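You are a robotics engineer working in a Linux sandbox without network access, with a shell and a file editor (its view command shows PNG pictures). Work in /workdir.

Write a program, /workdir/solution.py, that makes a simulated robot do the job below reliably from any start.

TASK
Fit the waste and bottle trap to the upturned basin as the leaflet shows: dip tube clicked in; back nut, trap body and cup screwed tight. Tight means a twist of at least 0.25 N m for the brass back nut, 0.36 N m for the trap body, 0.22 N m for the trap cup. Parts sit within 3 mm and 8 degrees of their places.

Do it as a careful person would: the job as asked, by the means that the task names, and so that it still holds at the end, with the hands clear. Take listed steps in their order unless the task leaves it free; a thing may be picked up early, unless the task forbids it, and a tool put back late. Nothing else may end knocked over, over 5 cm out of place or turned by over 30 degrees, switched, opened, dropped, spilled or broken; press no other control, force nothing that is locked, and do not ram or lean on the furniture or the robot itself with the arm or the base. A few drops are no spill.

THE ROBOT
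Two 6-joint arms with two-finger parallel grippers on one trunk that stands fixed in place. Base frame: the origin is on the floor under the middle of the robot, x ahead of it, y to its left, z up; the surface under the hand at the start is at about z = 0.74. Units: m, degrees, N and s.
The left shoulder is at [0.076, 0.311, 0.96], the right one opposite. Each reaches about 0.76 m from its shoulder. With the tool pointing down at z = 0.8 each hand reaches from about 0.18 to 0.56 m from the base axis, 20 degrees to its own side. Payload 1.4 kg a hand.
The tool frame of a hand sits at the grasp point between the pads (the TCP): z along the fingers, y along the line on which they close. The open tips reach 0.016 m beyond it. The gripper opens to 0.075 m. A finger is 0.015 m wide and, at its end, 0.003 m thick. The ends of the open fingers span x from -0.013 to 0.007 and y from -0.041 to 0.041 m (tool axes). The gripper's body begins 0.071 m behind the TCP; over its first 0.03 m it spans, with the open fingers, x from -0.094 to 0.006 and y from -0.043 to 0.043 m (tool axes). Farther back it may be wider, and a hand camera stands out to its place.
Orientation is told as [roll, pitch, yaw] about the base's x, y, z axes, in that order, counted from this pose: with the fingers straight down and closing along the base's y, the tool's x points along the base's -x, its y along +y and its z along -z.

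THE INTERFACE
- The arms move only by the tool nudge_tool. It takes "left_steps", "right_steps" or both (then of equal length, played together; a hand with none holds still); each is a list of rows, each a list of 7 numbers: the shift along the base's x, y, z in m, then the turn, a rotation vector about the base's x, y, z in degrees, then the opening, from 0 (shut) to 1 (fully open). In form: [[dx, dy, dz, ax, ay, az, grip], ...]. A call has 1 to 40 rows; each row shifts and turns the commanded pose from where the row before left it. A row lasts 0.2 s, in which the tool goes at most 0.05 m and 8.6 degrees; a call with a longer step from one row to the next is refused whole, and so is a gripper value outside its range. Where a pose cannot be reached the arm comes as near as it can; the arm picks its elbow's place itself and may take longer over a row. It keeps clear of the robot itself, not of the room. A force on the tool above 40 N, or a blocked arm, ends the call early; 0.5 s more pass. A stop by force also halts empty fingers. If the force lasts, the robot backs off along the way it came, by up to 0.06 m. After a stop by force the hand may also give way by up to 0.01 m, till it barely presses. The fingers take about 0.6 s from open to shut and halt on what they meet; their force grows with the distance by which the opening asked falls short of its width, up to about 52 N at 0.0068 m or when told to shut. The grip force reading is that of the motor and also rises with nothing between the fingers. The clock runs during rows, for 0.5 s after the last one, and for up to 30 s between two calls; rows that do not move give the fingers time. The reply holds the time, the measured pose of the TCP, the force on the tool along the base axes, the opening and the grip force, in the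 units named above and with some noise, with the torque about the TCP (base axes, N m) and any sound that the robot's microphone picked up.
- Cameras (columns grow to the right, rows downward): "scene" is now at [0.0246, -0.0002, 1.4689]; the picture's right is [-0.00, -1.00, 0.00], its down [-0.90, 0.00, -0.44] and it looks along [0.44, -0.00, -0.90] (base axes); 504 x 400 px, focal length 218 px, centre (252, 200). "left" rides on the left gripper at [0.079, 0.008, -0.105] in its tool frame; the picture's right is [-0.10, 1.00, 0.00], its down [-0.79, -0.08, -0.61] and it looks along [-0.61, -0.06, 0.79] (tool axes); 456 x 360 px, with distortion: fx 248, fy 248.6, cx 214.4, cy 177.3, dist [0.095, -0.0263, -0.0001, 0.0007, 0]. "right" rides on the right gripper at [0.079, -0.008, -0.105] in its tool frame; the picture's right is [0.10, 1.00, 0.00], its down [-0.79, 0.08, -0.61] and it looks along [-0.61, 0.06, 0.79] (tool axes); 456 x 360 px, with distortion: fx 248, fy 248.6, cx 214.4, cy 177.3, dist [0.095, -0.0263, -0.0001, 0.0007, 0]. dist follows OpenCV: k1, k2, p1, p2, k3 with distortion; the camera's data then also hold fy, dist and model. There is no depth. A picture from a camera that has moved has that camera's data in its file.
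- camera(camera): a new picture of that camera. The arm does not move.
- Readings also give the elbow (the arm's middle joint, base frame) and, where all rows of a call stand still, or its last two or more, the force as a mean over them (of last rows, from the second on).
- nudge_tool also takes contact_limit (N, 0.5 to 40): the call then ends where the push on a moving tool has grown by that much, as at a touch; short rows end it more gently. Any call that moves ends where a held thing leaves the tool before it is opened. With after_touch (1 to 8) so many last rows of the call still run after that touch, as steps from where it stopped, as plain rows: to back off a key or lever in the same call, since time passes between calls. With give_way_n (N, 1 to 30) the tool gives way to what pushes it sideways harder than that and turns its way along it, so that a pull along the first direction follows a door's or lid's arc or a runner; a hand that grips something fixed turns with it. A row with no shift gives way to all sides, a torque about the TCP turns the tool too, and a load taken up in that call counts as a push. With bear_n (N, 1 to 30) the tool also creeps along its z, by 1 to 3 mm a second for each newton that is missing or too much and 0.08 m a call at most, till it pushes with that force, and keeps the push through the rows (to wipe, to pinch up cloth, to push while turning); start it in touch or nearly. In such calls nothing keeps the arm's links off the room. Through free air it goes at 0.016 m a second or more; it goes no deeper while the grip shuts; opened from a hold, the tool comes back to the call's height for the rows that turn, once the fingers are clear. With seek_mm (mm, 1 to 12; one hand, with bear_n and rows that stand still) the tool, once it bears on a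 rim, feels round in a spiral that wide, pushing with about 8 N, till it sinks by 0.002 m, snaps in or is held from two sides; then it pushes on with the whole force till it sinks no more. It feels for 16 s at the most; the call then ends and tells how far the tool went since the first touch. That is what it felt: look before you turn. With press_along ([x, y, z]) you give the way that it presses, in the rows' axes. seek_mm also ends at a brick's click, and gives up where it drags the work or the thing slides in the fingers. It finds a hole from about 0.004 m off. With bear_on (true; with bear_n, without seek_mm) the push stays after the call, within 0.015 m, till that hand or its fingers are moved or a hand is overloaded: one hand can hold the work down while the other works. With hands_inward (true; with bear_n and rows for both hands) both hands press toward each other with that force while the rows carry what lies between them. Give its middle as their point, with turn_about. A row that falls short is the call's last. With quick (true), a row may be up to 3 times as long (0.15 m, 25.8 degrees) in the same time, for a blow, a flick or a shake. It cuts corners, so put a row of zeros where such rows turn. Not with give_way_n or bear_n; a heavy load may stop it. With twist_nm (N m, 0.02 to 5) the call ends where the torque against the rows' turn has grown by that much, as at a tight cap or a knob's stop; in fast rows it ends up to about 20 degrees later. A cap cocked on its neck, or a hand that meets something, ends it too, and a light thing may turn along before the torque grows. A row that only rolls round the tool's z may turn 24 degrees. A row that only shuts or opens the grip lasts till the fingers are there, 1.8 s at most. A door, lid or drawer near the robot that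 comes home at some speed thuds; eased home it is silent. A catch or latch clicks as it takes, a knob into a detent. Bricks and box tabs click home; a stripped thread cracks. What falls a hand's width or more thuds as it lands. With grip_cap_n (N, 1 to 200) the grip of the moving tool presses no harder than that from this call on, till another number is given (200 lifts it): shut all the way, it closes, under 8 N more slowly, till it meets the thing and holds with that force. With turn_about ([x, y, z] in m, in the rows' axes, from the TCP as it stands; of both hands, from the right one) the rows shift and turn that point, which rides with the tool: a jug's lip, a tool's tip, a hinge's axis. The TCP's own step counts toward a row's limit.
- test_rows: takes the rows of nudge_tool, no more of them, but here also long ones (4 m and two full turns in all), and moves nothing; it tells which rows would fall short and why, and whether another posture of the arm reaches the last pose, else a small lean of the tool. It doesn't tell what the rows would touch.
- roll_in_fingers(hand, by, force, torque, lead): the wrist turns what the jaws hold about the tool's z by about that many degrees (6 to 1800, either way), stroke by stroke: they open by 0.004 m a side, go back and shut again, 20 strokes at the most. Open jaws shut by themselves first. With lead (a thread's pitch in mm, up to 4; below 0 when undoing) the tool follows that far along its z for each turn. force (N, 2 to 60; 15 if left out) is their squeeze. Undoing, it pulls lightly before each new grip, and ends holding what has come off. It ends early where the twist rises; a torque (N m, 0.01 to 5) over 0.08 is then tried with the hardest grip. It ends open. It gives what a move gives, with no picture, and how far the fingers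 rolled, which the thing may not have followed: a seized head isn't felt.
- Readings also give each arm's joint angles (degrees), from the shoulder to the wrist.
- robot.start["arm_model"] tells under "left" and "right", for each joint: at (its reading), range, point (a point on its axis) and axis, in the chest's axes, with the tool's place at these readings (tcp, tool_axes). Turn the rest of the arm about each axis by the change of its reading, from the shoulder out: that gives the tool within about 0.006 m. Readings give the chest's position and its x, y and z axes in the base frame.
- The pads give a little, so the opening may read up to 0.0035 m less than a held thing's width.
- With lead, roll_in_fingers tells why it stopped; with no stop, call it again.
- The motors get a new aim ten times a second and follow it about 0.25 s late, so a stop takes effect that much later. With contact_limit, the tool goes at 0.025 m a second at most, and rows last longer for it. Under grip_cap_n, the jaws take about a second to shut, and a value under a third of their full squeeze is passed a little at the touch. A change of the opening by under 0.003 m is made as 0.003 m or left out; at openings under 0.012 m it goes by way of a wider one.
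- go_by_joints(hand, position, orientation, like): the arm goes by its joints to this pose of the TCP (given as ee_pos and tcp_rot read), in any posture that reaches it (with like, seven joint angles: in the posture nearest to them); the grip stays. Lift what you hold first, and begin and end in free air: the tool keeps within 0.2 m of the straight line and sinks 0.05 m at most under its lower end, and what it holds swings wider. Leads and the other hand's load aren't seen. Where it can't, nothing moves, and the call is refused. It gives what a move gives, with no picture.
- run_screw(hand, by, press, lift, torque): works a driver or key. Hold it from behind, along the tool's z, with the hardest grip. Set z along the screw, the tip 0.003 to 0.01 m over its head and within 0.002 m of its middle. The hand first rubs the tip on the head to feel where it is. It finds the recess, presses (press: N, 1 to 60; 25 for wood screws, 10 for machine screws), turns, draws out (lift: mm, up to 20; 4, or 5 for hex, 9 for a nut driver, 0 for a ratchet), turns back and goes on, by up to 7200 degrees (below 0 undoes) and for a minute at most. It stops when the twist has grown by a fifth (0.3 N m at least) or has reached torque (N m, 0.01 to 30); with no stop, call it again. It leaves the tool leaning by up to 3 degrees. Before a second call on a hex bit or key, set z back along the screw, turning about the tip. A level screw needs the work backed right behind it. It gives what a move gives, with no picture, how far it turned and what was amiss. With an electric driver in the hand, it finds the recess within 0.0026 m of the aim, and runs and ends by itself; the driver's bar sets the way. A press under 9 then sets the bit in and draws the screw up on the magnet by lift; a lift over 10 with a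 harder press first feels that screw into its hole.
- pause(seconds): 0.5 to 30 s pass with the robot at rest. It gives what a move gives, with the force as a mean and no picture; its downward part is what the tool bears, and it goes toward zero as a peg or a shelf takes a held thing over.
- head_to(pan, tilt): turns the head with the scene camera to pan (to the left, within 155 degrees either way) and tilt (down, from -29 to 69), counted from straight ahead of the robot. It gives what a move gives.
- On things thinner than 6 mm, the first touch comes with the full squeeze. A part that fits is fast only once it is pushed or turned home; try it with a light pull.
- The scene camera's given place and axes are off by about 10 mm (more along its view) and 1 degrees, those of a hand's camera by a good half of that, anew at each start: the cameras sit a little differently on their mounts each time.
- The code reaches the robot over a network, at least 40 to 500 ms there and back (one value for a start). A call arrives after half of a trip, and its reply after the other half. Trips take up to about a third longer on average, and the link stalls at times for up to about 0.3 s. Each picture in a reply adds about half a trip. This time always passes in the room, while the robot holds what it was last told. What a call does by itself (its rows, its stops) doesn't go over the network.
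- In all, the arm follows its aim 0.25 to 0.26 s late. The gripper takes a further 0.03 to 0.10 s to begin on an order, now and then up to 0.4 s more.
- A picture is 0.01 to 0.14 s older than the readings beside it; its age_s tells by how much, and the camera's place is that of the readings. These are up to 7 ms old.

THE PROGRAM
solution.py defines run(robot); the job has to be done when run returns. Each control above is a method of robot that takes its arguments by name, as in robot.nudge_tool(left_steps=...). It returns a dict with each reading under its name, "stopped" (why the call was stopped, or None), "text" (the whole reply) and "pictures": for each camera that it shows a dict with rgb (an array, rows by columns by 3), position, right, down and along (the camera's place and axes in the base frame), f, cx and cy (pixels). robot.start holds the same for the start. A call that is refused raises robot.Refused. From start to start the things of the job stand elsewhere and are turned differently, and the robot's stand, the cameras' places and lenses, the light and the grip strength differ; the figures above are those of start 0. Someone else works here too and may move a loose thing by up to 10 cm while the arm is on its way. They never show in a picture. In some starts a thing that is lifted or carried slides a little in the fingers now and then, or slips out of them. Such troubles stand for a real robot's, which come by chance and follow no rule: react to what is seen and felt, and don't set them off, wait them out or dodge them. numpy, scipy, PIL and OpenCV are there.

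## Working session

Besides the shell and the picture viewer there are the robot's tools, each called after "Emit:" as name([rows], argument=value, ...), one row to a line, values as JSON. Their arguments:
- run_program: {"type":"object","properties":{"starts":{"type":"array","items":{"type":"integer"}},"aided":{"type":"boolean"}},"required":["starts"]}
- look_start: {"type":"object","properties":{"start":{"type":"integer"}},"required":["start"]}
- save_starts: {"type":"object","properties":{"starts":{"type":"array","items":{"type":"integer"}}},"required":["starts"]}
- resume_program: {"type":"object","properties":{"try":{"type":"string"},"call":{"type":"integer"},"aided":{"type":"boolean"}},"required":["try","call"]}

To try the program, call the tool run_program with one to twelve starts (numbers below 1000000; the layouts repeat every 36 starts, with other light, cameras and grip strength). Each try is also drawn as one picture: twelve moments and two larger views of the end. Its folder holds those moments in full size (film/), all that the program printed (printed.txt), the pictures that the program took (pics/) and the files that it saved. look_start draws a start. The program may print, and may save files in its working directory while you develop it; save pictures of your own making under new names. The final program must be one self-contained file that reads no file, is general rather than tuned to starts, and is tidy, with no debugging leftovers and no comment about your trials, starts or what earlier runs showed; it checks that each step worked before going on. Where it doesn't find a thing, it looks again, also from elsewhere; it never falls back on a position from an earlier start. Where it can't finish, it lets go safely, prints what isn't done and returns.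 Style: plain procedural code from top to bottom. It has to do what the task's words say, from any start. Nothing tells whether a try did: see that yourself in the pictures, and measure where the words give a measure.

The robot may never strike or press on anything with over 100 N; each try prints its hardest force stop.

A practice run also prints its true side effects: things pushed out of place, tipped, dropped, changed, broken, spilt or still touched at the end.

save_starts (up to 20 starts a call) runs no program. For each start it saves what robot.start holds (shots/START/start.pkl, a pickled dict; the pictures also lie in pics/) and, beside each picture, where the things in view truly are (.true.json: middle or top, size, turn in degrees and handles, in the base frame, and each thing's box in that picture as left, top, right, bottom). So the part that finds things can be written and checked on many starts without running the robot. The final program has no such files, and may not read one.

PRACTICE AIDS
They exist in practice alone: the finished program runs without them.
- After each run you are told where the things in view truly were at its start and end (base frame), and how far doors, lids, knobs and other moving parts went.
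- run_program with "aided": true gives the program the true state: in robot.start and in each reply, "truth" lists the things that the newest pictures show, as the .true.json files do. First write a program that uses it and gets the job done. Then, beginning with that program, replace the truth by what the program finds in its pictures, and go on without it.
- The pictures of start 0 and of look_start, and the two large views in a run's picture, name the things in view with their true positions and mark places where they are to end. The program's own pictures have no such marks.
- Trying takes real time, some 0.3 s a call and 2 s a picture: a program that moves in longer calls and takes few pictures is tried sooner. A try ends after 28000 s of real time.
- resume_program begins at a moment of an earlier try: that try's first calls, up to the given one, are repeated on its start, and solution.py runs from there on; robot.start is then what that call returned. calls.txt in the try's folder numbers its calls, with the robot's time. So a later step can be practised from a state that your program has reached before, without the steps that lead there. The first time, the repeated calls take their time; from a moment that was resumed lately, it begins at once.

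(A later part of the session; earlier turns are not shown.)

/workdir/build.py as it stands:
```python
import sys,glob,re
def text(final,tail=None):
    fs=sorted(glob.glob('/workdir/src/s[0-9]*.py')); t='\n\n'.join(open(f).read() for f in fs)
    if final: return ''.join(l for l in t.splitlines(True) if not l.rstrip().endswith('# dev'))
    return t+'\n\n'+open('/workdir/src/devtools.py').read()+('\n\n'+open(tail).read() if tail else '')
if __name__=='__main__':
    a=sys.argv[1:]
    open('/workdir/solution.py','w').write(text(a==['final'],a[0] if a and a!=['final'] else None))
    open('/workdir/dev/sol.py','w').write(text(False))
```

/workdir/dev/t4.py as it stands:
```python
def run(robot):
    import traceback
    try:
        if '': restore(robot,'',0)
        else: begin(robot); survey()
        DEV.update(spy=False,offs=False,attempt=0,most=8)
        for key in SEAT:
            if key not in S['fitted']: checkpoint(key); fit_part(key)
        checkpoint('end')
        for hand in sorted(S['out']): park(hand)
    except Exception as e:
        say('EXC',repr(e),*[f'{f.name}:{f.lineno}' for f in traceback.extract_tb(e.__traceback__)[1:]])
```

```bash
cd /workdir; ls runs | tail -15; wc -l src/*; cat mk.sh; cat ex.sh; cat sm.sh
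```

```text
091_start128
091_start132
092_start127
093_start133
093_start134
093_start137
093_start138
093_start140
093_start141
093_start144
093_start146
093_start148
093_start152
093_start153
093_start163
    70 src/devtools.py
   339 src/s1_arm.py
   449 src/s2_vision.py
   160 src/s3_room.py
   422 src/s4_find.py
   236 src/s5_grasp.py
   296 src/s6_handle.py
   437 src/s7_fit.py
   124 src/s9_run.py
  2533 total
#!/bin/bash
# mk.sh RUN CALL  -> dev build resuming from that checkpoint ; mk.sh -> from the start
cd /workdir
cat > dev/t4.py <<EOT
def run(robot):
    import traceback
    try:
        if '$1': restore(robot,'$1',${2:-0})
        else: begin(robot); survey()
        DEV.update(spy=${SPY:-True},offs=${OFFS:-False},attempt=${3:-0},most=${MOST:-5})
        for key in SEAT:
            if key not in S['fitted']: checkpoint(key); fit_part(key)
        checkpoint('end')
        for hand in sorted(S['out']): park(hand)
    except Exception as e:
        say('EXC',repr(e),*[f'{f.name}:{f.lineno}' for f in traceback.extract_tb(e.__traceback__)[1:]])
EOT
python3 build.py dev/t4.py
#!/bin/bash
# ex.sh RUN from-regex lines [exclude] [width] [skip]
R=$(ls -d /workdir/runs/$1 | tail -1); awk "/$2/{f=1} f" $R/log.txt | grep -vE "^== retry|way score|${4:-^zzz}" | sed -E 's/ +/ /g; s/approached as far as the arm can//; s/np.float32//g; s/the fingers//' | cut -c1-${5:-100} | tail -n +${6:-1} | head -${3:-30}
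#!/bin/bash
# sm.sh N : one summary per last N runs
for R in $(ls -d /workdir/runs/* | tail -${1:-1}); do echo "$(basename $R): $(grep -E '^==|TROUBLE|^EXC|seated.*False' $R/log.txt | grep -v '== retry' | sed -E 's/== (first |second )?([a-z]+) call ([0-9]+) t.*/\2@\3/; s/ TROUBLE (the )?(.*)/<\2>/; s/ out of the fingers//; s/ seated.*False.*/<unseated>/' | uniq -c | sed -E 's/^ +1 //; s/^ +([0-9]+) /\1x/' | tr '\n' ' ' | cut -c1-${2:-520})"; done
```

```bash
cd /workdir; cat src/s9_run.py; cat src/s6_handle.py
```

```text
# ---------------------------------------------------------------- the job

LIES_UNDER = dict(body='red', cup='blue')  # a ring that a miss with the next part may knock off its seat


def begin(robot):
    S.clear()
    S.update({'robot': robot, 'reply': robot.start, 'out': set(SIDE), 'adrift': set(), 'sent': {}, 'lead': {}, 'grip': {}, 'mount': {},
              'told mount': {}, 'errors': {hand: 0 * ERROR_SCALE for hand in SIDE}, 'head shift': np.zeros(3),
              'sightings': [], 'visit': 0, 'touched': 0, 'surveyed': False, 'things': {}, 'held': {}, 'fitted': [],
              'foot': None, 'match': {}, 'trail': {key: [] for key in SEAT}, 'mirages': [], 'board': (UP * 0.5, np.eye(3)),
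              'clutter': [(np.zeros(GRID.shape[:2]), WASTE_TOP)]})
    for hand in SIDE:
        view, (p, R) = make_view(robot.start['pictures'][hand]), read_pose(hand)
        S['sent'][hand], S['lead'][hand], S['grip'][hand] = (p, R), np.zeros(6), 1.0
        S['told mount'][hand] = (view['eye'] - p) @ R, view['axes'] @ R
        S['mount'][hand] = find_mount(hand, [view])


def stand_back(key):
    """Get the hands off the work. A part that is not on its thread stays in the fingers."""
    for hand in sorted(S['out']):
        if hand not in S['held']:
            set_grip(hand, max(0.068, width(hand)))
        elif S['foot']:
            let_go(hand, 0)
        X = in_room(load_points(hand), *pose(hand))
        top = np.where(apart(X, on_axis(0)) < 0.06, TOP[key] + HEIGHT[kind(key)] * (hand not in S['held']), TABLE + 0.03)
        lift(hand, max(0.005, (top + 0.02 - X[:, 2]).max()))


def set_on(hand, key):
    if key in THREAD_START:
        start_thread(hand, key)
    elif key == 'red':
        lay_red(hand)
    elif key == 'tube':
        click_tube(hand)
    else:
        slide_on(hand, key)


def try_part(key, attempt):
    """One attempt at a part, from wherever the last one left it. True once it is seen in its place."""
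    if attempt:
        stand_back(key)
    if attempt and S['foot'] and not sits_at(key, S['foot']):
        S['foot'] = None
        S['trail'][key].append(S['things'].pop(key)[0])
    knocked = attempt and key in LIES_UNDER and not S['foot'] and not sits_at(LIES_UNDER[key], SEAT[LIES_UNDER[key]])
    for hand in list(S['held']):
        check_held(hand)
        if knocked or not sits_firmly(hand) or attempt % 4 == 0:
            set_aside(hand)
    if knocked:
        refit(LIES_UNDER[key])
    dropped_on = attempt and not S['held'] and key not in S['things'] and apart(S['trail'][key][-1], on_axis(0)) < 0.03
    if dropped_on and key in THREAD_START and sits_at(key, THREAD_START[key]):
        S['foot'] = THREAD_START[key]
    elif dropped_on and key not in ('tube', *THREAD_START) and sits_at(key, SEAT[key]):
        return True
    if not S['foot']:
        set_on(next(iter(S['held']), None) or take(key), key)
    if key in THREAD_START:
        screw(key)
    if sits_at(key, SEAT[key]):
        return True
    S['things'].pop(key, None)
    S['foot'] = None
    S['trail'][key].append(on_axis(SEAT[key]))
    return False


def refit(key):
    S['trail'][key] = [S['things'].pop(key)[0]]
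    S['fitted'].remove(key)
    fit_part(key, 1)


def fit_part(key, first=0):
    S.update(misses=0, failed=[], higher=0.0, mirages=[])
    searches = 0
    for attempt in range(first, 12):
        attempt += DEV.pop('attempt', 0)  # dev
        try:
            if try_part(key, attempt):
                S['fitted'].append(key)
                S['foot'] = None
                return
        except Exception as trouble:
            say(' TROUBLE', trouble if type(trouble) is RuntimeError else 'BUG ' + where(trouble))  # dev
            checkpoint('retry ' + key)  # dev
            dev_stop() if attempt + 1 >= DEV.get('most', 99) else None  # dev
            if str(trouble).endswith('was not found'):
                S['mirages'], searches = [], searches + 1
            if searches > 1 or str(trouble).endswith('could not be fitted'):
                raise
    raise RuntimeError(f'the {key} could not be fitted')


def clear_hands(key):
    """Let go of whatever is still held, and take the arms away."""
    for step in (lambda: stand_back(key), lambda: [set_aside(hand) for hand in list(S['held'])]):
        try:
            step()
        except Exception as trouble:
            print(f'While letting go: {trouble}.')
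    for hand in sorted(S['out']):
        park(hand)


def run(robot):
    begin(robot)
    try:
        survey()
        for key in SEAT:
            fit_part(key)
        print('All parts are fitted; the nut, the trap body and the cup are tight.')
    except Exception as trouble:
        left = [key for key in SEAT if key not in S['fitted']]
        print(f'Stopped: {trouble}. Not fitted: {", ".join(left)}.')
        clear_hands(left[0])
    for hand in sorted(S['out']):
        park(hand)
# ---------------------------------------------------------------- taking and putting down

def held_shape(hand):
    name = kind(S['held'][hand][0])
    oval = name in SQUEEZED and width(hand) < ACROSS[name] - 0.005
    flat = (width(hand) + (-0.0006 if name == 'red' else 0.0005)) / ACROSS[name] if oval else 1
    return [dict(s, oval=np.array([1, flat, 1])) for s in SHAPE[name]]


def held_pose(hand):
    (p, R), (_, c, A) = pose(hand), S['held'][hand]
    return p + R @ c, R @ A


def is_threaded(hand):
    """Whether a ring is held that is already round the stack."""
    key, c = S['held'][hand][0], held_pose(hand)[0]
    return key in STEP and width(hand) > 0.054 and apart(c, on_axis(0)) < 0.015 and c[2] < on_axis(TOP[key] - 0.004)[2]


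def fit_held(view, hand, deep):
    """Fit the held part in the tool's axes: near where it was, then as it may have slid or tipped between the pads."""
    (key, c, A), p, R = S['held'][hand], view['p'], view['R']
    own, pad = dict(view, eye=(view['eye'] - p) @ R, axes=view['axes'] @ R), np.array([0, 0, 0.01])
    others = [(shape, (c1 - p) @ R, R.T @ A1) for shape, c1, A1 in stack() if apart(c1, p) < 0.05]
    searches = [[((0, -3.5, 3.5), 0.006, deep)], [((-8, 8, -16, 16), 0.006, 0.0015)],
                [((0, -12, 12, -25, 25, -40, 40), 0.018, 0.012), ((0, -3.5, 3.5), 0.005, 0.004)],
                [((-55, 55, -70, 70, -85, 85), 0.018, 0.012), ((0, -3.5, 3.5), 0.005, 0.004)]]
    name, fit = kind(key), dict(match=0, c=c, A=A)
    for steps in searches[:3 + (name in DROOP)]:
        new = dict(c=c, A=A)
        for tips, span, deep in steps:
            poses = [(pad + Y @ (new['c'] - pad), Y @ new['A']) for Y in turn(np.radians(tips)[:, None] * [0, 1, 0])]
            new = locate(own, name, poses, span, ([0.004, 0.0008, 0.004], [1.5, 5, 3], deep), others, held_shape(hand))
        change = angle_between(new['A'][:, 2], A[:, 2]) / 200 + 8 * np.linalg.norm(new['c'] - c)
        between = abs(new['c'][1] - c[1]) < (0.008 if name in DROOP else 0.004)
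        if between and new['match'] > max(fit['match'] + 0.02 + 0.04 * len(steps[1:]), min(0.5, 0.28 + change)):
            fit = new
        if fit['match'] > 0.5:
            break
    return dict(fit, seen=fit['match'] > 0.3 and colour_fits(own, name, fit))


def check_held(hand, view=None, deep=0.0007):
    """See how the part sits in the fingers. Gives by how many degrees it has tipped in them."""
    key, c, A = S['held'][hand]
    view = view or look(hand)
    fit = fit_held(view, hand, deep)
    tipped = angle_between(fit['A'][:, 2], A[:, 2])
    say('  held', view['n'], '%.2f' % fit['match'], mm(fit['c'] - c), 'tip %.1f w %.1f' % (tipped, width(hand) * 1e3), '' if fit['seen'] else 'unseen')  # dev
    if width(hand) < S['across'] - 0.006 and not (fit['seen'] and kind(key) in SQUEEZED):
        S['trail'][key].append(held_pose(hand)[0])
        del S['held'][hand]
        raise RuntimeError(f'the {key} slipped out of the fingers')
    if fit['seen']:
        S['held'][hand] = key, fit['c'], fit['A']
        S['trail'][key][-1:] = [held_pose(hand)[0]]
    return tipped * fit['seen']


def squeeze_for(name):
    """The opening that holds a soft ring: narrower each time it has been left behind."""
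    return SQUEEZED[name] - (0.0007 if name == 'blue' else 0.0012) * np.clip(len(S['failed']) - 1, 0, 3)


def close_on(hand, key, across, least=0.0):
    """Shut the fingers on a part, and note how it is held."""
    name, (p, R) = kind(key), pose(hand)
    opening = max(squeeze_for(name), least) if name in SQUEEZED else 0
    if name == 'blue':  # only a slow grip stops exactly, and the fingers must still pass the tube
        set_grip(hand, opening + 0.009)
        set_grip(hand, opening, 4, 7)
    reached = squeeze(hand, opening, FORCE[name]) if opening else set_grip(hand, 0, FORCE[name], 6)
    if min(abs(reached - across), abs(reached - (opening or across))) > 0.0045:
        say('  bad width', width(hand))  # dev
        set_grip(hand, opening_for(across))
        return False
    c, A = S['things'].pop(key)
    S['trail'][key] = [c, c]
    if name in SQUEEZED:
        A = A @ yawed(yaw_of(A.T @ R[:, 1]) - 90)
    S['held'][hand], S['across'] = (key, (c - p) @ R, R.T @ A), across
    return True


def let_go(hand, rise):
    key = S['held'][hand][0]
    S['things'][key] = held_pose(hand)
    del S['held'][hand]
    set_grip(hand, opening_for(S['across']))
    S['adrift'].add(hand)
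    S['touched'] += 1
    if rise:
        lift(hand, rise)


def reach_down(key, grasp):
    """How far the open fingers reach below the top of a part that they are about to grasp."""
    fingers = in_room(finger_points(opening_for(grasp['across'])), *tool_at(grasp['hold'], *S['things'][key]))
    return part_points(kind(key), *S['things'][key])[:, 2].max() - fingers[:, 2].min()


def doubt(key):
    """Forget a part's pose. What has twice been taken for it in vain is not believed again."""
    place = S['things'].pop(key)[0]
    S['mirages'].append(place)
    S['trail'][key].append(place)


def reach_over(key):
    """Plan a move and bring the hand over the part, till the part is seen where the plan took it to be."""
    shunned = dict.fromkeys(SIDE, 0)
    for _ in range(6):
        if key not in S['things']:
            find_again(key)
        grasp, place = plan_move(key, shunned)
        if not grasp:
            doubt(key)
            raise RuntimeError(f'the {key} is out of reach')
        hand, (c, A) = grasp['hand'], grasp['part']
        shunned = {other: 10 * (other != hand) for other in SIDE}  # each hand sees the part a little elsewhere
        S['things'][key], S['visit'] = (c, A), S['visit'] + 1
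        S['grip'][hand] = opening_for(grasp['across']) / OPEN
        p, R = tool_at(grasp['hold'], c, A)
        planned = posture_cost(hand, p, R)
        hover = p + at_height(unit(at_height(R[:, 0], 0)) * np.array([0.025, 0.012, 0])[:, None], max(0.045, reach_down(key, grasp) + 0.03))
        free = np.minimum(ease(hand, hover, np.tile(R, (3, 1, 1))) / 3, gap_to_plate(hover + R @ S['mount'][hand][0]) / 0.06)
        move_to(hand, hover[free.clip(None, 1).argmax()], R)
        if not sight(look(hand), key, 0.03):
            doubt(key)
        elif (apart(S['things'][key][0], c) < 0.012 and np.linalg.norm(turn_of(S['things'][key][1] @ A.T)) < 0.2
              and posture_cost(hand, *tool_at(grasp['hold'], *S['things'][key])) < planned + 6):
            return grasp, place
    raise RuntimeError(f'the {key} does not stay where it is seen')


def lift_past_rails(hand, p, R):
    """The red washer is held firmly only by fingers that would also grip the rails: lift it clear of them first."""
    for rise in (0.011, 0.016, 0.021):
        peek(hand, 'closed')  # dev
        go(hand, p + UP * rise, R, step=0.005)
        peek(hand, 'risen')  # dev
        if squeeze(hand, squeeze_for('red'), FORCE['red']) < 0.0256:
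            return
        say('  rails', width(hand))  # dev
        set_grip(hand, PAST_RAILS, FORCE['red'])
    let_go(hand, 0.05)
    raise RuntimeError('the fingers keep meeting the rails')


def pick(key, grasp, stay):
    """Grasp a part and lift it; with stay, a ring that hangs on the stack is kept there."""
    hand, name, straight = grasp['hand'], kind(key), reach_down(key, grasp)
    p, R = tool_at(grasp['hold'], *S['things'][key])
    bias = stroke(hand, p + UP * max(0.015, straight + 0.005), R, p, np.clip(straight - 0.015, 0, 0.012))
    S['failed'].append(R)
    if not sight(look(hand), key, 0.01):
        lift(hand, 0.04)
        doubt(key)
        raise RuntimeError(f'the {key} is no longer under the hand')
    p, R = tool_at(grasp['hold'], *S['things'][key])
    fingers = in_room(finger_points(grasp['across']), p, R)
    touch = min(gap_to_ground(fingers).min(), distance(SHAPE['basin'], *S['things']['basin'], fingers).min()) < 0.0015
    railed = on_rails(S['things'][key][0])
    for higher in (0, 0.0025):
        if come_to(hand, p + UP * (0.003 * touch + higher), R, p, straight, 0.6 * bias, 0.0014) > 0.004:
            lift(hand, 0.05)
            raise RuntimeError(f'the hand does not get down to the {key}')
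        if touch:
            spiral(hand, 0, 0.0045 + 0.0015 * min(3, len(S['failed']) - 1 + (p[2] > RAIL_TOP + 0.03)))
        if close_on(hand, key, grasp['across'], PAST_RAILS * railed):
            break
    else:
        lift(hand, 0.05)
        raise RuntimeError(f'the fingers missed the {key}')
    _, c, A = S['held'][hand]
    S['held'][hand] = key, c + [0, grasp['hold'][0][1] - c[1], 0], A
    if stay and is_threaded(hand):
        return
    if key in THREAD_START and apart(p + R @ c, on_axis(0)) < 0.006 and is_fast(hand):
        leave_on_thread(hand, np.clip((p + R @ c - on_axis(0))[2], SEAT[key], THREAD_START[key]))
        raise RuntimeError(f'the {key} is on its thread already')
    peek(hand, 'closed') if name == 'blue' else None  # dev
    if name == 'red' and railed:
        lift_past_rails(hand, p, R)
    if 0.025 < apart(p + R @ c, on_axis(0)) < 0.06 and lean_of((R @ A)[:, 2]) > 20:  # it may hang on the collar's spigot
        p = p + 0.02 * unit(at_height(p + R @ c - on_axis(0), 0.02))
        go(hand, p, R, step=0.005, rest=0)
    over_stack = (TOP[key] + 0.02 - (p + R @ c)[2]) * (apart(p, on_axis(0)) < 0.05)
    go(hand, p + UP * max(0.05, over_stack), R, step=0.007)
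    tipped = check_held(hand, deep=0.0015)
    if name in SQUEEZED and (tipped > 9 or S['held'][hand][1][0] > 0.008):
        set_aside(hand)
        raise RuntimeError(f'the {key} was held too loosely')
    S['failed'].pop()


def put_down(hand, c, A):
    key = S['held'][hand][0]
    p, R = tool_at(S['held'][hand][1:], c, A)
    move_to(hand, p + UP * 0.045, R)
    check_held(hand)
    p, R = tool_at(S['held'][hand][1:], c, A)
    come_to(hand, p + UP * 0.004, R, c, 0, 0.6 * stroke(hand, p + UP * 0.016, R, c), 0.0025)
    spiral(hand, 0, 0.0055)
    let_go(hand, 0.05)
    S['things'][key] = laid_flat(kind(key), *S['things'][key])


def put_down_askew(hand):
    """A part that is held too far askew to be laid flat is let go when its lowest point is at the table."""
    (key, c, _), points = S['held'][hand], load_points(hand)
    spots, cost = free_spots(key)
    R = tilted(bearing(hand, spots), 15)
    p = spots - at_height(R @ c, 0) + UP * (0.003 - (points[:, :3] @ R[0, 2]).min())
    best = (cost + posture_cost(hand, p, R) + 20 * abs(apart(spots, SHOULDER[hand]) - 0.38)).argmin()
    move_to(hand, p[best] + UP * 0.045, R[best])
    stroke(hand, p[best], R[best], spots[best])
    let_go(hand, 0.05)
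    S['trail'][key].append(S['things'].pop(key)[0])


def set_aside(hand):
    """Put what a hand holds down on a free spot."""
    key, c, A = S['held'][hand]
    if kind(key) in ('tube', 'cup'):
        A = A @ yawed(yaw_of(-A[2]) - 90)
    S['held'][hand], S['things'][key] = (key, c, A), (held_pose(hand)[0], np.eye(3))
    cost, _, *place = plan_shift(key, [dict(hand=hand, cost=0, across=S['across'], hold=(c, A))])
    del S['things'][key]
    say('  aside %.0f' % cost)  # dev
    if cost < 150:
        put_down(hand, *place)
    else:
        put_down_askew(hand)


def sits_firmly(hand):
    """Whether a part is still deep and straight enough in the fingers to be fitted."""
    key, c, A = S['held'][hand]
    height, tips = HEIGHT[kind(key)], ((finger_points(width(hand))[:, :3] - c) @ A[:, 2]).min()
    return height - tips > min(0.005, height / 2) and fitting_cost(hand, key, (c, A)) < 100


def take(key):
    """Get a part into a hand that can fit it, standing it up or passing it over on the way. Gives that hand."""
    for _ in range(5):
        grasp, place = reach_over(key)
        pick(key, grasp, not place)
        if not place:
            return grasp['hand']
        put_down(grasp['hand'], *place)
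    raise RuntimeError(f'no good grasp of the {key} was found')


def without_known(view):
    covered = np.max([shadow(view, SHAPE[kind(key)], *S['things'][key]) for key in S['things'] if key != 'basin'], 0)
    return dict(view, free=view['free'] * (1 - cv2.dilate(covered, np.ones((5, 5)))))


def look_for(key, place):
    place = at_height(place, level_at(place))
    view, fallen = view_of(place, 0.28), any(apart(place, lost) < 0.25 for lost in S['trail'][key])
    groups = ways_to_fall(kind(key), place) if fallen else [ways_to_rest(kind(key), place)]
    return view and recognise(without_known(view), [(key, poses) for poses in groups], 0.1)


def look_on_basin(key):
    """Look whether a part hangs on the stack, leans on it or lies beside it."""
    beside = [(key, poses) for poses in ways_to_fall(kind(key), on_axis(SEAT['first rubber']))]
    for hand in nearer_hands(on_axis(0)):
        for reach, side, slant in ((0.17, 50, 45), (0.17, -45, 45), (0.22, 0, 10)):
            view = look_at(hand, on_axis(TOP[key] - 0.025), reach, side, slant)
            if view and (recognise(view, [(key, ways_to_hang(key))], 0.025, stack())
                         or recognise(without_known(view), beside, 0.09)):
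                return True
    return False


def find_again(key):
    """Look for a part where it was last seen or lost, then where the head sees something, then everywhere."""
    say(' find again', key, *[mm(p) for p in S['trail'][key][::-1][:4]])  # dev
    S['visit'] += 1
    trail, axis = [], on_axis(TABLE)
    for place in reversed(S['trail'][key]):
        if all(apart(place, other) > 0.06 for other in trail):
            trail.append(place)
    on_basin = [apart(place, axis) < 0.12 for place in trail[:4]]
    for place, there in zip(trail, on_basin):
        if look_on_basin(key) if there else look_for(key, follow_board(place) if level_at(place) == RAIL_TOP else place):
            return
    overview()
    beside = list(axis + 0.17 * yawed(np.arange(0, 360, 60))[..., 0]) * any(on_basin)
    everywhere = sorted(GRID[25:150:35, 60:-60:40].reshape(-1, 3), key=lambda p: apart(p, (trail + [axis])[0]))
    if not any(look_for(key, place) for place in likely_places()[:4] + beside + everywhere) and not look_on_basin(key):
        raise RuntimeError(f'the {key} was not found')
```

```bash
cd /workdir; ./sm.sh 12 700 | sed -E 's/(rubber|collar|white|nut|red|body|tube|blue|cup)@[0-9]+ /\1 /g'
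```

```text
093_start133: rubber collar rubber white nut red body tube blue cup end@821 
093_start134: rubber <first rubber did not go over> 6x<unseated> collar rubber white nut red 5x<red slipped> body 2x<body slipped> tube 4x<tube does not go down> <tube did not click in> 2x<tube does not go down> blue <blue slipped> cup end@1827 
093_start137: rubber collar rubber white nut 3x<unseated> red body <body slipped> <hand does not get down to the body> tube blue <blue did not go over> <blue slipped> 3x<unseated> <blue does not go down> <blue slipped> 3x<unseated> cup end@1092 
093_start138: rubber collar rubber white nut red 6x<unseated> <red slipped> body tube blue 2x<blue slipped> <blue was held too loosely> <blue did not go over> <blue slipped> 3x<unseated> cup end@1134 
093_start140: rubber collar rubber white nut red 6x<unseated> <red is no longer under the hand> 3x<unseated> <red is no longer under the hand> 3x<unseated> <red is no longer under the hand> <red does not stay where it is seen> <red is no longer under the hand> 3x<unseated> 2x<red does not stay where it is seen> EXC InterruptedError('too many troubles') fit_part:2446 dev_stop:2549 
093_start141: rubber collar rubber <second rubber slipped> white nut red <fingers keep meeting the rails> <red slipped> body tube blue cup 2x<cup did not catch its thread> <unseated> end@974 
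093_start144: rubber collar rubber white nut 8x<hand does not get down to the nut> EXC InterruptedError('too many troubles') fit_part:2446 dev_stop:2549 
093_start146: rubber collar rubber white nut red <red slipped> <red was held too loosely> body tube blue 3x<blue slipped> 3x<unseated> cup end@1026 
093_start148: rubber collar rubber <second rubber was held too loosely> white <unseated> nut red 4x<waste does not stay where it is seen> 4x<red slipped> EXC InterruptedError('too many troubles') fit_part:2446 dev_stop:2549 
093_start152: rubber collar rubber white nut red <red slipped> body tube blue <blue slipped> cup end@1006 
093_start153: rubber <first rubber slipped> collar rubber white nut red body tube blue 2x<blue slipped> cup end@931 
093_start163: rubber collar rubber white nut red body tube 4x<tube does not go down> <tube did not click in> <tube does not go down> blue cup end@1676 
```

```bash
cd /workdir; cat src/s7_fit.py
```

```text
# ---------------------------------------------------------------- fitting

THREAD_START = dict(nut=0.8545, body=0.8685, cup=0.93)
PITCH = 0.0024
TIGHT = dict(nut=0.25, body=0.36, cup=0.22)
TWIST_AIM = dict(nut=0.5, body=0.6, cup=0.42)


def sight_stack(view, span):
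    """Find the waste's axis again: by its bore, or by the last part that is screwed to it."""
    key = next((key for key in ('body', 'nut') if key in S['fitted']), None)
    if not key:
        return sight_waste(view, span)
    (c, A), close, middle = S['things'][key], span < CLOSE, HEIGHT[key] * 0.8
    poses = [(c, A @ yawed(yaw)) for yaw in ((0,) if span < 0.05 else (0, -20, 20))]
    others = [(SHAPE[kind(k)], *S['things'][k]) for k in ['waste', *S['fitted']] if k not in (key, 'tube')]
    fit = locate(view, key, poses, span, (0.015, [1.5, 1.5, 5], 0.0007 if close else 0.006), others,
                 SHAPE['trap' if 'tube' in S['fitted'] else key])
    found = fit['match'] > 0.35 and fit['seen'] > 30
    if found:
        trust = 0 if close else (fit['match'] + 0.3) * min(1, fit['seen'] / 80)
        note_axis(view, fit['c'] + fit['A'][:, 2] * middle, SEAT[key] + middle, trust, fit['A'][:, 2])
        S['things'][key] = S['things'][key][0], yawed(yaw_of(fit['A'][:, 0]))
    say('  stack', view['n'], '%.2f %d' % (fit['match'], fit['seen']), mm(S['things'][key][0] - c), 'raw', mm(fit['c'] - c), 'lean %.1f' % lean_of(fit['A'][:, 2]))  # dev
    return found


def find_stack_again(hand):
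    say(' find stack again')  # dev
    for reach, side in ((0.26, 0), (0.26, 50), (0.3, -50)):
        view = look_at(hand, S['things']['waste'][0], reach, side, 30)
        if view and sight_stack(without_load(view), 0.12):
            return
    raise RuntimeError('the waste was not found again')


def without_load(view):
    if view['hand'] not in S['held']:
        return view
    _, c, A = S['held'][view['hand']]
    covered = shadow(view, held_shape(view['hand']), view['p'] + view['R'] @ c, view['R'] @ A)
    return dict(view, free=view['free'] * (1 - cv2.dilate(covered, np.ones((5, 5)))))


def viewpoint(hand, heading):
    """A pose close over the stack from which the camera sees its top past the held part."""
    key, c, A = S['held'][hand]
    shifts = np.stack(combine(np.arange(-0.07, 0.021, 0.01), np.arange(-0.06, 0.061, 0.015), np.arange(0.024, 0.07, 0.01)), 1)
    p, R = tool_over((c, A), on_axis(TOP[key]) + shifts @ yawed(heading).T, heading)
    R, spokes = np.tile(R, (len(p), 1, 1)), yawed(np.arange(0, 360, 30))[..., 0]
    rims = [(0.029, 0.93), (0.029, 0.9)] if 'body' in S['fitted'] else [(0.017, WASTE_TOP)]
    target = (np.vstack([on_axis(z) + r * spokes for r, z in rims]) - p[:, None]) @ R[0]
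    eye, axes = S['mount'][hand]
    sight_lines = eye + (target - eye)[..., None, :] * np.linspace(0.3, 0.98, 50)[:, None]
    hidden = distance(held_shape(hand), c, A, sight_lines).min(-1) < 0.002
    v = (target - eye) @ axes.T
    hidden |= (v[..., 1] / v[..., 2] < -0.62) | (abs(target[..., 1]) > width(hand) / 2) & (v[..., 1] / v[..., 2] > -0.15)
    slant = lean_of(unit(target.mean(1) - eye) @ R[0].T)
    cost = 20 * hidden.mean(1) + 30 * np.linalg.norm(shifts, axis=1) + 0.15 * (slant - 52).clip(0)
    best = (cost + posture_cost(hand, p, R, (0,))).argmin()
    say('    viewpoint', mm(shifts[best]), 'hidden %.2f slant %.0f' % (hidden[best].mean(), slant[best])) if key in ('body', 'tube', 'blue', 'cup') else None  # dev
    return p[best], R[best]


def insist_on_grasp(hand):
    if not sits_firmly(hand):
        raise RuntimeError(f'the {S["held"][hand][0]} has slid in the fingers')


def aim(hand):
    """Hold the part over the stack and see both in one picture. Gives the heading at which to set it on."""
    for _ in range(5):
        before = S['things']['waste'][0]
        heading = bearing(hand, before) + HEADING
        move_to(hand, *viewpoint(hand, heading))
        view = look(hand)
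        tipped = check_held(hand, view)
        insist_on_grasp(hand)
        if not sight_stack(without_load(view), 0.025):
            find_stack_again(hand)
        elif apart(before, S['things']['waste'][0]) < 0.008 and tipped < 8:
            return heading
    raise RuntimeError('the waste does not stay where it is seen')


def tips_below(hand):
    """How far the fingertips reach below the foot of the part they hold."""
    tips = in_room(finger_points(width(hand)), *pose(hand))[:, 2].min()
    return max(0, held_pose(hand)[0][2] - tips)


def over_axis(hand, heading, height, inward=0.0):
    """The tool pose and the point at which the held part's foot is on the axis at this height.

    After a miss it is a little nearer or farther: that is what a picture tells least well.
    """
    inward += (0, -0.002, 0.002, 0, -0.0035, 0.0035)[S['misses'] % 6]
    foot = on_axis(height) - inward * yawed(heading)[:, 0]
    return *tool_over(S['held'][hand][1:], foot, heading), foot


def look_closely(hand):
    """With the part right over the stack, one picture tells best how the two stand to each other."""
    view = look(hand)
    say('    truly', true_rel(kind(S['held'][hand][0]), held_pose(hand)[0][2])) if DEV['truth'] else None  # dev
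    check_held(hand, view)
    sight_stack(without_load(view), 0.007)


def line_up(hand, heading, height, straight=0.0, inward=0.0):
    p, R, foot = over_axis(hand, heading, height, inward)
    come_to(hand, p, R, foot, straight, 0.6 * stroke(hand, p + UP * 0.009, R, foot, max(0, straight - 0.009)), 0.0025)
    for _ in range(2):
        look_closely(hand)
        insist_on_grasp(hand)
        p, R, foot = over_axis(hand, heading, height, inward)
        off = np.linalg.norm(held_pose(hand)[0] - foot)
        come_to(hand, p, R, foot, straight, S['line']['bias'], 0.0008)
        if off < 0.004:
            break
    spy(hand, 'lined')  # dev


def missed(how):
    S['misses'] += 1
    raise RuntimeError(how)


def lower(hand, depth, degrees=10):
    """Carry the held part down the axis; where it does not go, take it back up."""
    spiral(hand, degrees, depth)
    say('    lowered, held up %.1f w %.1f' % (held_up_by(hand) * 1e3, width(hand) * 1e3)) if held_up_by(hand) > 0.002 else None  # dev
    if held_up_by(hand) > 0.0035:
        missed(f'the {S["held"][hand][0]} does not go down')


def round_out(hand, depth):
    """Lower a ring that is pressed oval, gently, till what it goes over has made it round."""
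    steps = int(depth / 0.005) + 1
    for _ in range(steps):
        spiral(hand, 2, depth / steps)
        spy(hand, 'w %.1f hu %.1f side %s' % (width(hand) * 1e3, held_up_by(hand) * 1e3, mm((pose(hand)[0] - S['line']['p']) @ yawed(heading_of(pose(hand)[1])))))  # dev
        if held_up_by(hand) > 0.0035:
            say('    lowered, held up %.1f w %.1f' % (held_up_by(hand) * 1e3, width(hand) * 1e3))  # dev
            break
    if width(hand) < 0.054:
        missed(f'the {S["held"][hand][0]} did not go over')


def passes_step(hand, key):
    """Carry a part down past the step in the stack. Where it does not go, it is taken back up to where it was."""
    lowest = max(STEP[key] - 0.01, SEAT[key] - 0.001 + tips_below(hand))
    depth = held_pose(hand)[0][2] - held_up_by(hand) - on_axis(min(lowest, STEP[key] - 0.007))[2]
    spiral(hand, 12, depth)
    spy(hand, 'step %.1f tips %.1f' % (held_up_by(hand) * 1e3, tips_below(hand) * 1e3))  # dev
    tipped, (c, A) = check_held(hand), held_pose(hand)
    if c[2] < on_axis((lowest + STEP[key]) / 2)[2] and max(tipped, lean_of(A[:, 2])) < 10:
        return True
    spiral(hand, -12, -depth)
    return False


def ease_over(hand, key):
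    """Work a part past the step with short strokes: taken off the stack, a soft ring would fall out of the fingers."""
    heading = bearing(hand, on_axis(0)) + HEADING
    for _ in range(12):
        look_closely(hand)
        insist_on_grasp(hand)
        height = STEP[key] + np.clip(tips_below(hand) + 0.001, 0.005, 0.008)
        if lean_of(held_pose(hand)[1][:, 2]) > 8:
            go(hand, *over_axis(hand, heading, height)[:2], step=0.0015)
        come_to(hand, *over_axis(hand, heading, height, 0.001 * (key == 'blue')), 0, S['line']['bias'], 0.0008, 0.2)
        spy(hand, 'lined')  # dev
        if passes_step(hand, key):
            return
        S['misses'] += 1
    raise RuntimeError(f'the {key} does not go down')


def slide_on(hand, key):
    """Washers, the collar and the blue ring are carried all the way down: dropped, they would jam."""
    name, fresh = kind(key), not is_threaded(hand)
    if fresh:
        heading, under = aim(hand), tips_below(hand)
        line_up(hand, heading, TOP[key] + under + 0.004)
        (round_out if name in SQUEEZED else lower)(hand, under + (0.018 if name == 'blue' else 0.013))
    if name == 'blue':
        set_grip(hand, SQUEEZED[name], 45)
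    past = name != 'blue' and fresh and passes_step(hand, key)
    for tries_left in (2, 1, 0):
        if not past:
            ease_over(hand, key)
        rest = max(0, held_pose(hand)[0][2] - tips_below(hand) - on_axis(SEAT[key] + 0.001)[2])
        spiral(hand, 10, rest)
        say('    down')  # dev
        check_held(hand)
        c, A = held_pose(hand)
        past = c[2] < on_axis(SEAT[key] + 0.011)[2] and lean_of(A[:, 2]) < 7
        if past or not tries_left:
            return let_go(hand, 0.07)
        say('    jammed', mm(c - on_axis(SEAT[key])), '%.1f' % lean_of(A[:, 2]), true_rel(name, c[2]))  # dev
        spiral(hand, -10, -rest - 0.005)


def lay_red(hand):
    """The red washer is laid on the waste's top, then pushed to the middle with the fingers."""
    heading = aim(hand)
    _, c, A = S['held'][hand]
    tilt = np.degrees(np.arctan2(-A[0, 2], -A[2, 2]))
    line_up(hand, heading, WASTE_TOP + tips_below(hand) + 0.004)
    spiral(hand, 0, 0.0035)
    let_go(hand, 0.01)
    centre_red(hand, tilt)


def centre_red(hand, tilt):
    S['grip'][hand], foot = 1.0, on_axis(SEAT['red'])
    spy(hand, 'red', 'red')  # dev
    for side in (1, -1):
        headings = bearing(hand, foot) + side * np.arange(45, 0, -5)
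        p, R = pinch_pose('red', foot, headings, tilt, -0.007)
        best = (posture_cost(hand, p, R, (0, 0.03)).clip(0, 99) + np.arange(len(p)) / 2).argmin()
        go(hand, p[best] + UP * 0.03, R[best])
        come_to(hand, p[best], R[best], foot, 0.01, 0.6 * stroke(hand, p[best] + UP * 0.014, R[best], foot), 0.0015)
        set_grip(hand, 0, 6, 12)
        say('    pinched %.1f' % (width(hand) * 1e3))  # dev
        set_grip(hand, OPEN)
        lift(hand, 0.03)


def click_tube(hand):
    line_up(hand, aim(hand), TOP['tube'] + 0.005)
    lower(hand, TOP['tube'] - STEP['tube'])
    if not passes_step(hand, 'tube'):
        ease_over(hand, 'tube')
    for force in (14, 20, 26, 32):
        spiral(hand, 0, 0.001, force)
        say('    push', force, S['reply'][hand + '_contact_force'], '%.1f' % (held_up_by(hand) * 1e3), mm(held_pose(hand)[0] - on_axis(SEAT['tube'])))  # dev
        if 'snap' in S['heard'] or 'click' in S['heard']:
            spiral(hand, 0, -0.002)
            return let_go(hand, 0.05)
    spiral(hand, 0, -0.002)
    missed('the tube did not click in')


def is_fast(hand):
    """Whether a held part stays down under a light pull. If so, the hand is let down again."""
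    key, down, pull = S['held'][hand][0], pose(hand)[0][2], 0.011 + max(0, held_up_by(hand))
    spiral(hand, 0, -pull)
    rise, tipped = pose(hand)[0][2] - down, check_held(hand)
    say('    pulled up %.1f of %.1f' % (rise * 1e3, pull * 1e3), S['reply'][hand + '_contact_force'])  # dev
    if rise > (0.006 if key == 'nut' or S['reply'][hand + '_contact_force'][2] < -11 else 0.0034) or tipped > 7:
        return False
    spiral(hand, 0, pull - 0.002)
    return True


def leave_on_thread(hand, foot):
    key, S['foot'] = S['held'][hand][0], foot
    let_go(hand, 0.04)
    S['things'][key] = on_axis(foot), yawed(yaw_of(S['things'][key][1][:, 0]))


def touch_down(hand, depth):
    """Go down in small turning steps till the held part rests on something."""
    start = held_up_by(hand)
    for _ in range(round(depth / 0.002)):
        spiral(hand, 2.5, 0.002)
        if held_up_by(hand) > start + 0.0025:
            break
    say('    touched', mm(held_pose(hand)[0] - on_axis(THREAD_START['cup'])), 'hu %.1f from %.1f' % (held_up_by(hand) * 1e3, start * 1e3))  # dev
    spy(hand, 'touched')  # dev
    return max(0, held_up_by(hand) - start)


def start_thread(hand, key):
    """Set a threaded part on its thread and turn it, pressing, till a light pull does not lift it."""
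    heading, excess = aim(hand), 0
    if key == 'cup':
        line_up(hand, heading, THREAD_START[key] + 0.008, 0.005)
        excess = touch_down(hand, 0.016)
    else:
        line_up(hand, heading, WASTE_TOP + 0.003, 0, -0.001 * (key == 'body'))
        spiral(hand, 12, WASTE_TOP + 0.004 - THREAD_START[key], 2)
    line, turns, press = S['line'], np.arange(5, 66, 5), 4 if key == 'cup' else 5
    free = np.min([ease(hand, *helix(line['p'], line['R'], line['axis'], -turns, rise)) for rise in (0, 0.04)], 0) > 5
    degrees = 5 * max(3, np.cumprod(free).sum())
    spiral(hand, 0.4 * degrees, 0.0002 - excess, press)
    drawn = at_height(held_pose(hand)[0] - line['axis'], 0).clip(-0.003, 0.003)  # the lead-in draws the part to the middle
    line.update(p=line['p'] + drawn, axis=line['axis'] + drawn)
    say('    drawn', mm(drawn), 'hu %.1f deg %d' % (held_up_by(hand) * 1e3, degrees))  # dev
    spy(hand, 'drawn')  # dev
    spiral(hand, 0.6 * degrees, 0.0003, press)
    spy(hand, 'turned')  # dev
    if not is_fast(hand):
        spiral(hand, 0, 0.004)
        spiral(hand, -degrees - 20, -0.004)
        missed(f'the {key} did not catch its thread')
    leave_on_thread(hand, THREAD_START[key] - 0.0005)


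def screwing_posture(key):
    """The hand and tilt that give long strokes round the axis, with the first and the last heading."""
    foot, found = on_axis(SEAT[key]), []
    for hand in SIDE:
        headings = bearing(hand, foot) + np.arange(85, -86, -5)
        for tilt in range(5, 56, 5):
            p, R = pinch_pose(key, foot, headings, tilt, TIPS[key][0])
            good = np.min([ease(hand, p + UP * rise, R) for rise in (0, 0.045)], 0) > 5
            good &= room(hand, solve(hand, p, R), hand_points(OPEN), [key, 'waste', *S['fitted']])[0] > 0.012
            first, last = 17 - np.cumprod(good[17::-1]).sum() + 1, 17 + np.cumprod(good[17:]).sum() - 1
            span = headings[first] - headings[last]
            if span >= 75:
                cost = (150 - min(span, 150)) / 12 + ((tilt - 15) / 10) ** 2 + 2 * (hand not in S['out'])
                degrees = (120 if span >= 135 else 60) if key == 'nut' else min(120, span - 20)
                end = (headings[first] + headings[last] - degrees) / 2 + min(5, (span - degrees) / 2 - 2)
                found.append((cost, hand, tilt, end + degrees, end))
    if not found:
        raise RuntimeError(f'no hand can turn the {key}')
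    say(' screwing', key, '%.1f %s tilt %d from %d to %d' % min(found))  # dev
    return min(found)[1:]


def sight_screwed(view, key, close):
    """Follow a part that is on its thread: where its axis is, and how it is turned."""
    c, A = S['things'][key]
    poses = [(on_axis(S['foot']), A @ yawed(yaw)) for yaw in ((0, -15, 15) if SYMMETRY[key] else (0,))]
    fit = locate(view, key, poses, 0.012 if close else 0.025, (0.006, [1, 1, 6], 0.001 if close else 0.005), stack())
    say('    sight', view['n'], '%.2f' % fit['match'], mm(fit['c'] - c), 'z %.1f' % (S['foot'] * 1e3), true_rel(key, c[2])) if DEV.get('offs') or fit['match'] < 0.45 or np.linalg.norm(fit['c'] - c) > 0.0025 else None  # dev
    if fit['match'] > 0.3:
        middle = middle_of(key, fit['c'], fit['A'])
        note_axis(view, middle, S['foot'] + HEIGHT[key] / 2, 0 if close else fit['match'] + 0.3)
        S['things'][key] = on_axis(S['foot']), yawed(yaw_of(fit['A'][:, 0]))
    return fit['match'] > 0.3


def regrasp(hand, key, tilt, heading, bias):
    """Come down round a part on the axis and shut the fingers on it; higher, if they meet its wider foot."""
    for tries in range(5):
        c = S['things'][key][0]
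        p, R = pinch_pose(key, c, heading, tilt, TIPS[key][0] + 0.001 + S['higher'])
        come_to(hand, p, R, c, HEIGHT[key] - TIPS[key][0], bias, 0.0018)
        bias = S['line']['bias']
        if not sight_screwed(look(hand), key, True):
            lift(hand, 0.05)
            find_stack_again(hand)
            S['things'][key] = on_axis(S['foot']), S['things'][key][1]
            if tries:
                break
        elif np.linalg.norm((S['things'][key][0] - c) * [1, 1, 1.5]) < 0.003:
            S['line'].update(axis=S['things'][key][0], p=p + S['things'][key][0] - c)
            if close_on(hand, key, ACROSS[key]):
                return bias
            S['higher'] = min(S['higher'] + 0.001, 0.003)
    raise RuntimeError(f'the fingers keep missing the {key}')


def tighten(hand, key, free):
    """Inch on while the twist rises. free is what it reads on the running thread."""
    set_grip(hand, 0, 45)
    twists = []
    for step in range(12):
        spiral(hand, 2.5, 0)
        twists.append(twist(hand) - free)
        if twists[-1] > TWIST_AIM[key] or step >= 5 and twists[-1] < 0.15:
            break
    say('    twist', 'free %.2f' % free, *['%.2f' % t for t in twists])  # dev
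    return twists[-1] > 1.4 * TIGHT[key]


def turn_on(hand, key, last, free, press):
    """Turn a held part as far as that heading, in stages so that the basin is not dragged round. True once it is tight."""
    while (left := wrap(heading_of(S['line']['R']) - last)) > 3:
        degrees = left / np.ceil(left / 21)
        through = spiral(hand, degrees, PITCH * degrees / 360, press, twist_nm=0.3, rest=0)
        usual = np.median(free[-12:]) if len(free) > 2 else 0.12
        if through and twist(hand) < usual + 0.15:
            free.append(twist(hand))
        elif tighten(hand, key, usual):
            return True
        elif not through:
            break
    return False


def screw(key):
    hand, tilt, first, last = screwing_posture(key)
    S['grip'][hand], bias, free, turned = opening_for(ACROSS[key]) / OPEN, None, [], 0
    while turned < 6 * 360:
        c, A = S['things'][key]
        heading = first - ((first + 10 - yaw_of(A[:, 0]) - 30) % 60 - 10) * (key == 'nut')
        p, R = pinch_pose(key, c, heading, tilt, TIPS[key][0])
        if bias is None:
            move_to(hand, p + UP * 0.04, R)
            sight_screwed(look(hand), key, False)
            p, R = pinch_pose(key, S['things'][key][0], heading, tilt, TIPS[key][0])
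            bias = 0.6 * stroke(hand, p + UP * 0.015, R, c)
        else:
            back = np.linspace(0, 1, 16)[1:]
            follow(hand, solve(hand, *helix(*pose(hand), c, back * (heading - heading_of(pose(hand)[1])), (back * 0.08).clip(0, 0.02))), rest=0)
        bias = regrasp(hand, key, tilt, heading, bias)
        c, A = held_pose(hand)
        began = heading_of(pose(hand)[1])
        tight = turn_on(hand, key, last, free, 3 * (turned == 0))
        degrees = wrap(began - heading_of(pose(hand)[1]))
        turned += max(degrees, 20)
        let_go(hand, 0)
        S['foot'] = max(SEAT[key], S['foot'] - PITCH * degrees / 360)
        S['things'][key] = on_axis(S['foot']), yawed(yaw_of(A[:, 0]) - degrees)
        if tight:
            say('  tight after %d z %.1f' % (turned, c[2] * 1e3), 'free', np.percentile(free or [0], [5, 50, 95]).round(2), 'higher', S['higher'])  # dev
            return lift(hand, 0.05)
    S['foot'] = None
    doubt(key)
    raise RuntimeError(f'the {key} does not come tight')


def sits_at(key, level):
    """Look whether a part sits straight on the axis with its foot at this height."""
    name = kind(key)
    for hand, side in zip(sorted(S['out']) * 3, (50, -45, 0)):
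        view = look_at(hand, on_axis(level + HEIGHT[name]), 0.15, side, 50)
        if not view:
            continue
        view, poses = without_load(view), [(on_axis(level), yawed(yaw)) for yaw in range(0, SYMMETRY[name] or 1, 15)]
        fit = locate(view, name, poses, 0.012, (0.008, 5, 0.006), stack(key))
        covered = cv2.dilate(shadow(view, SHAPE[name], fit['c'], fit['A']), np.ones((3, 3))) * (name in ('body', 'tube'))
        c = fit['c']
        if key != 'cup' and sight_stack(dict(view, free=view['free'] * (1 - covered)), 0.015):
            c = placed(view)['p'] + placed(view)['R'] @ view['R'].T @ (c - view['p'])
        off = c - on_axis(level)
        good = fit['match'] > 0.3 and colour_fits(view, name, fit) and abs(off[2]) < 0.004 and lean_of(fit['A'][:, 2]) < 8
        say(' seated', key, view['n'], good, '%.2f' % fit['match'], mm(off), 'lean %.1f' % lean_of(fit['A'][:, 2]), true_rel(name, level), fit.get('dbg2') if not good else '')  # dev
        if good:
            S['things'][key] = on_axis(level), yawed(yaw_of(fit['A'][:, 0]))
            return True
    return False
```

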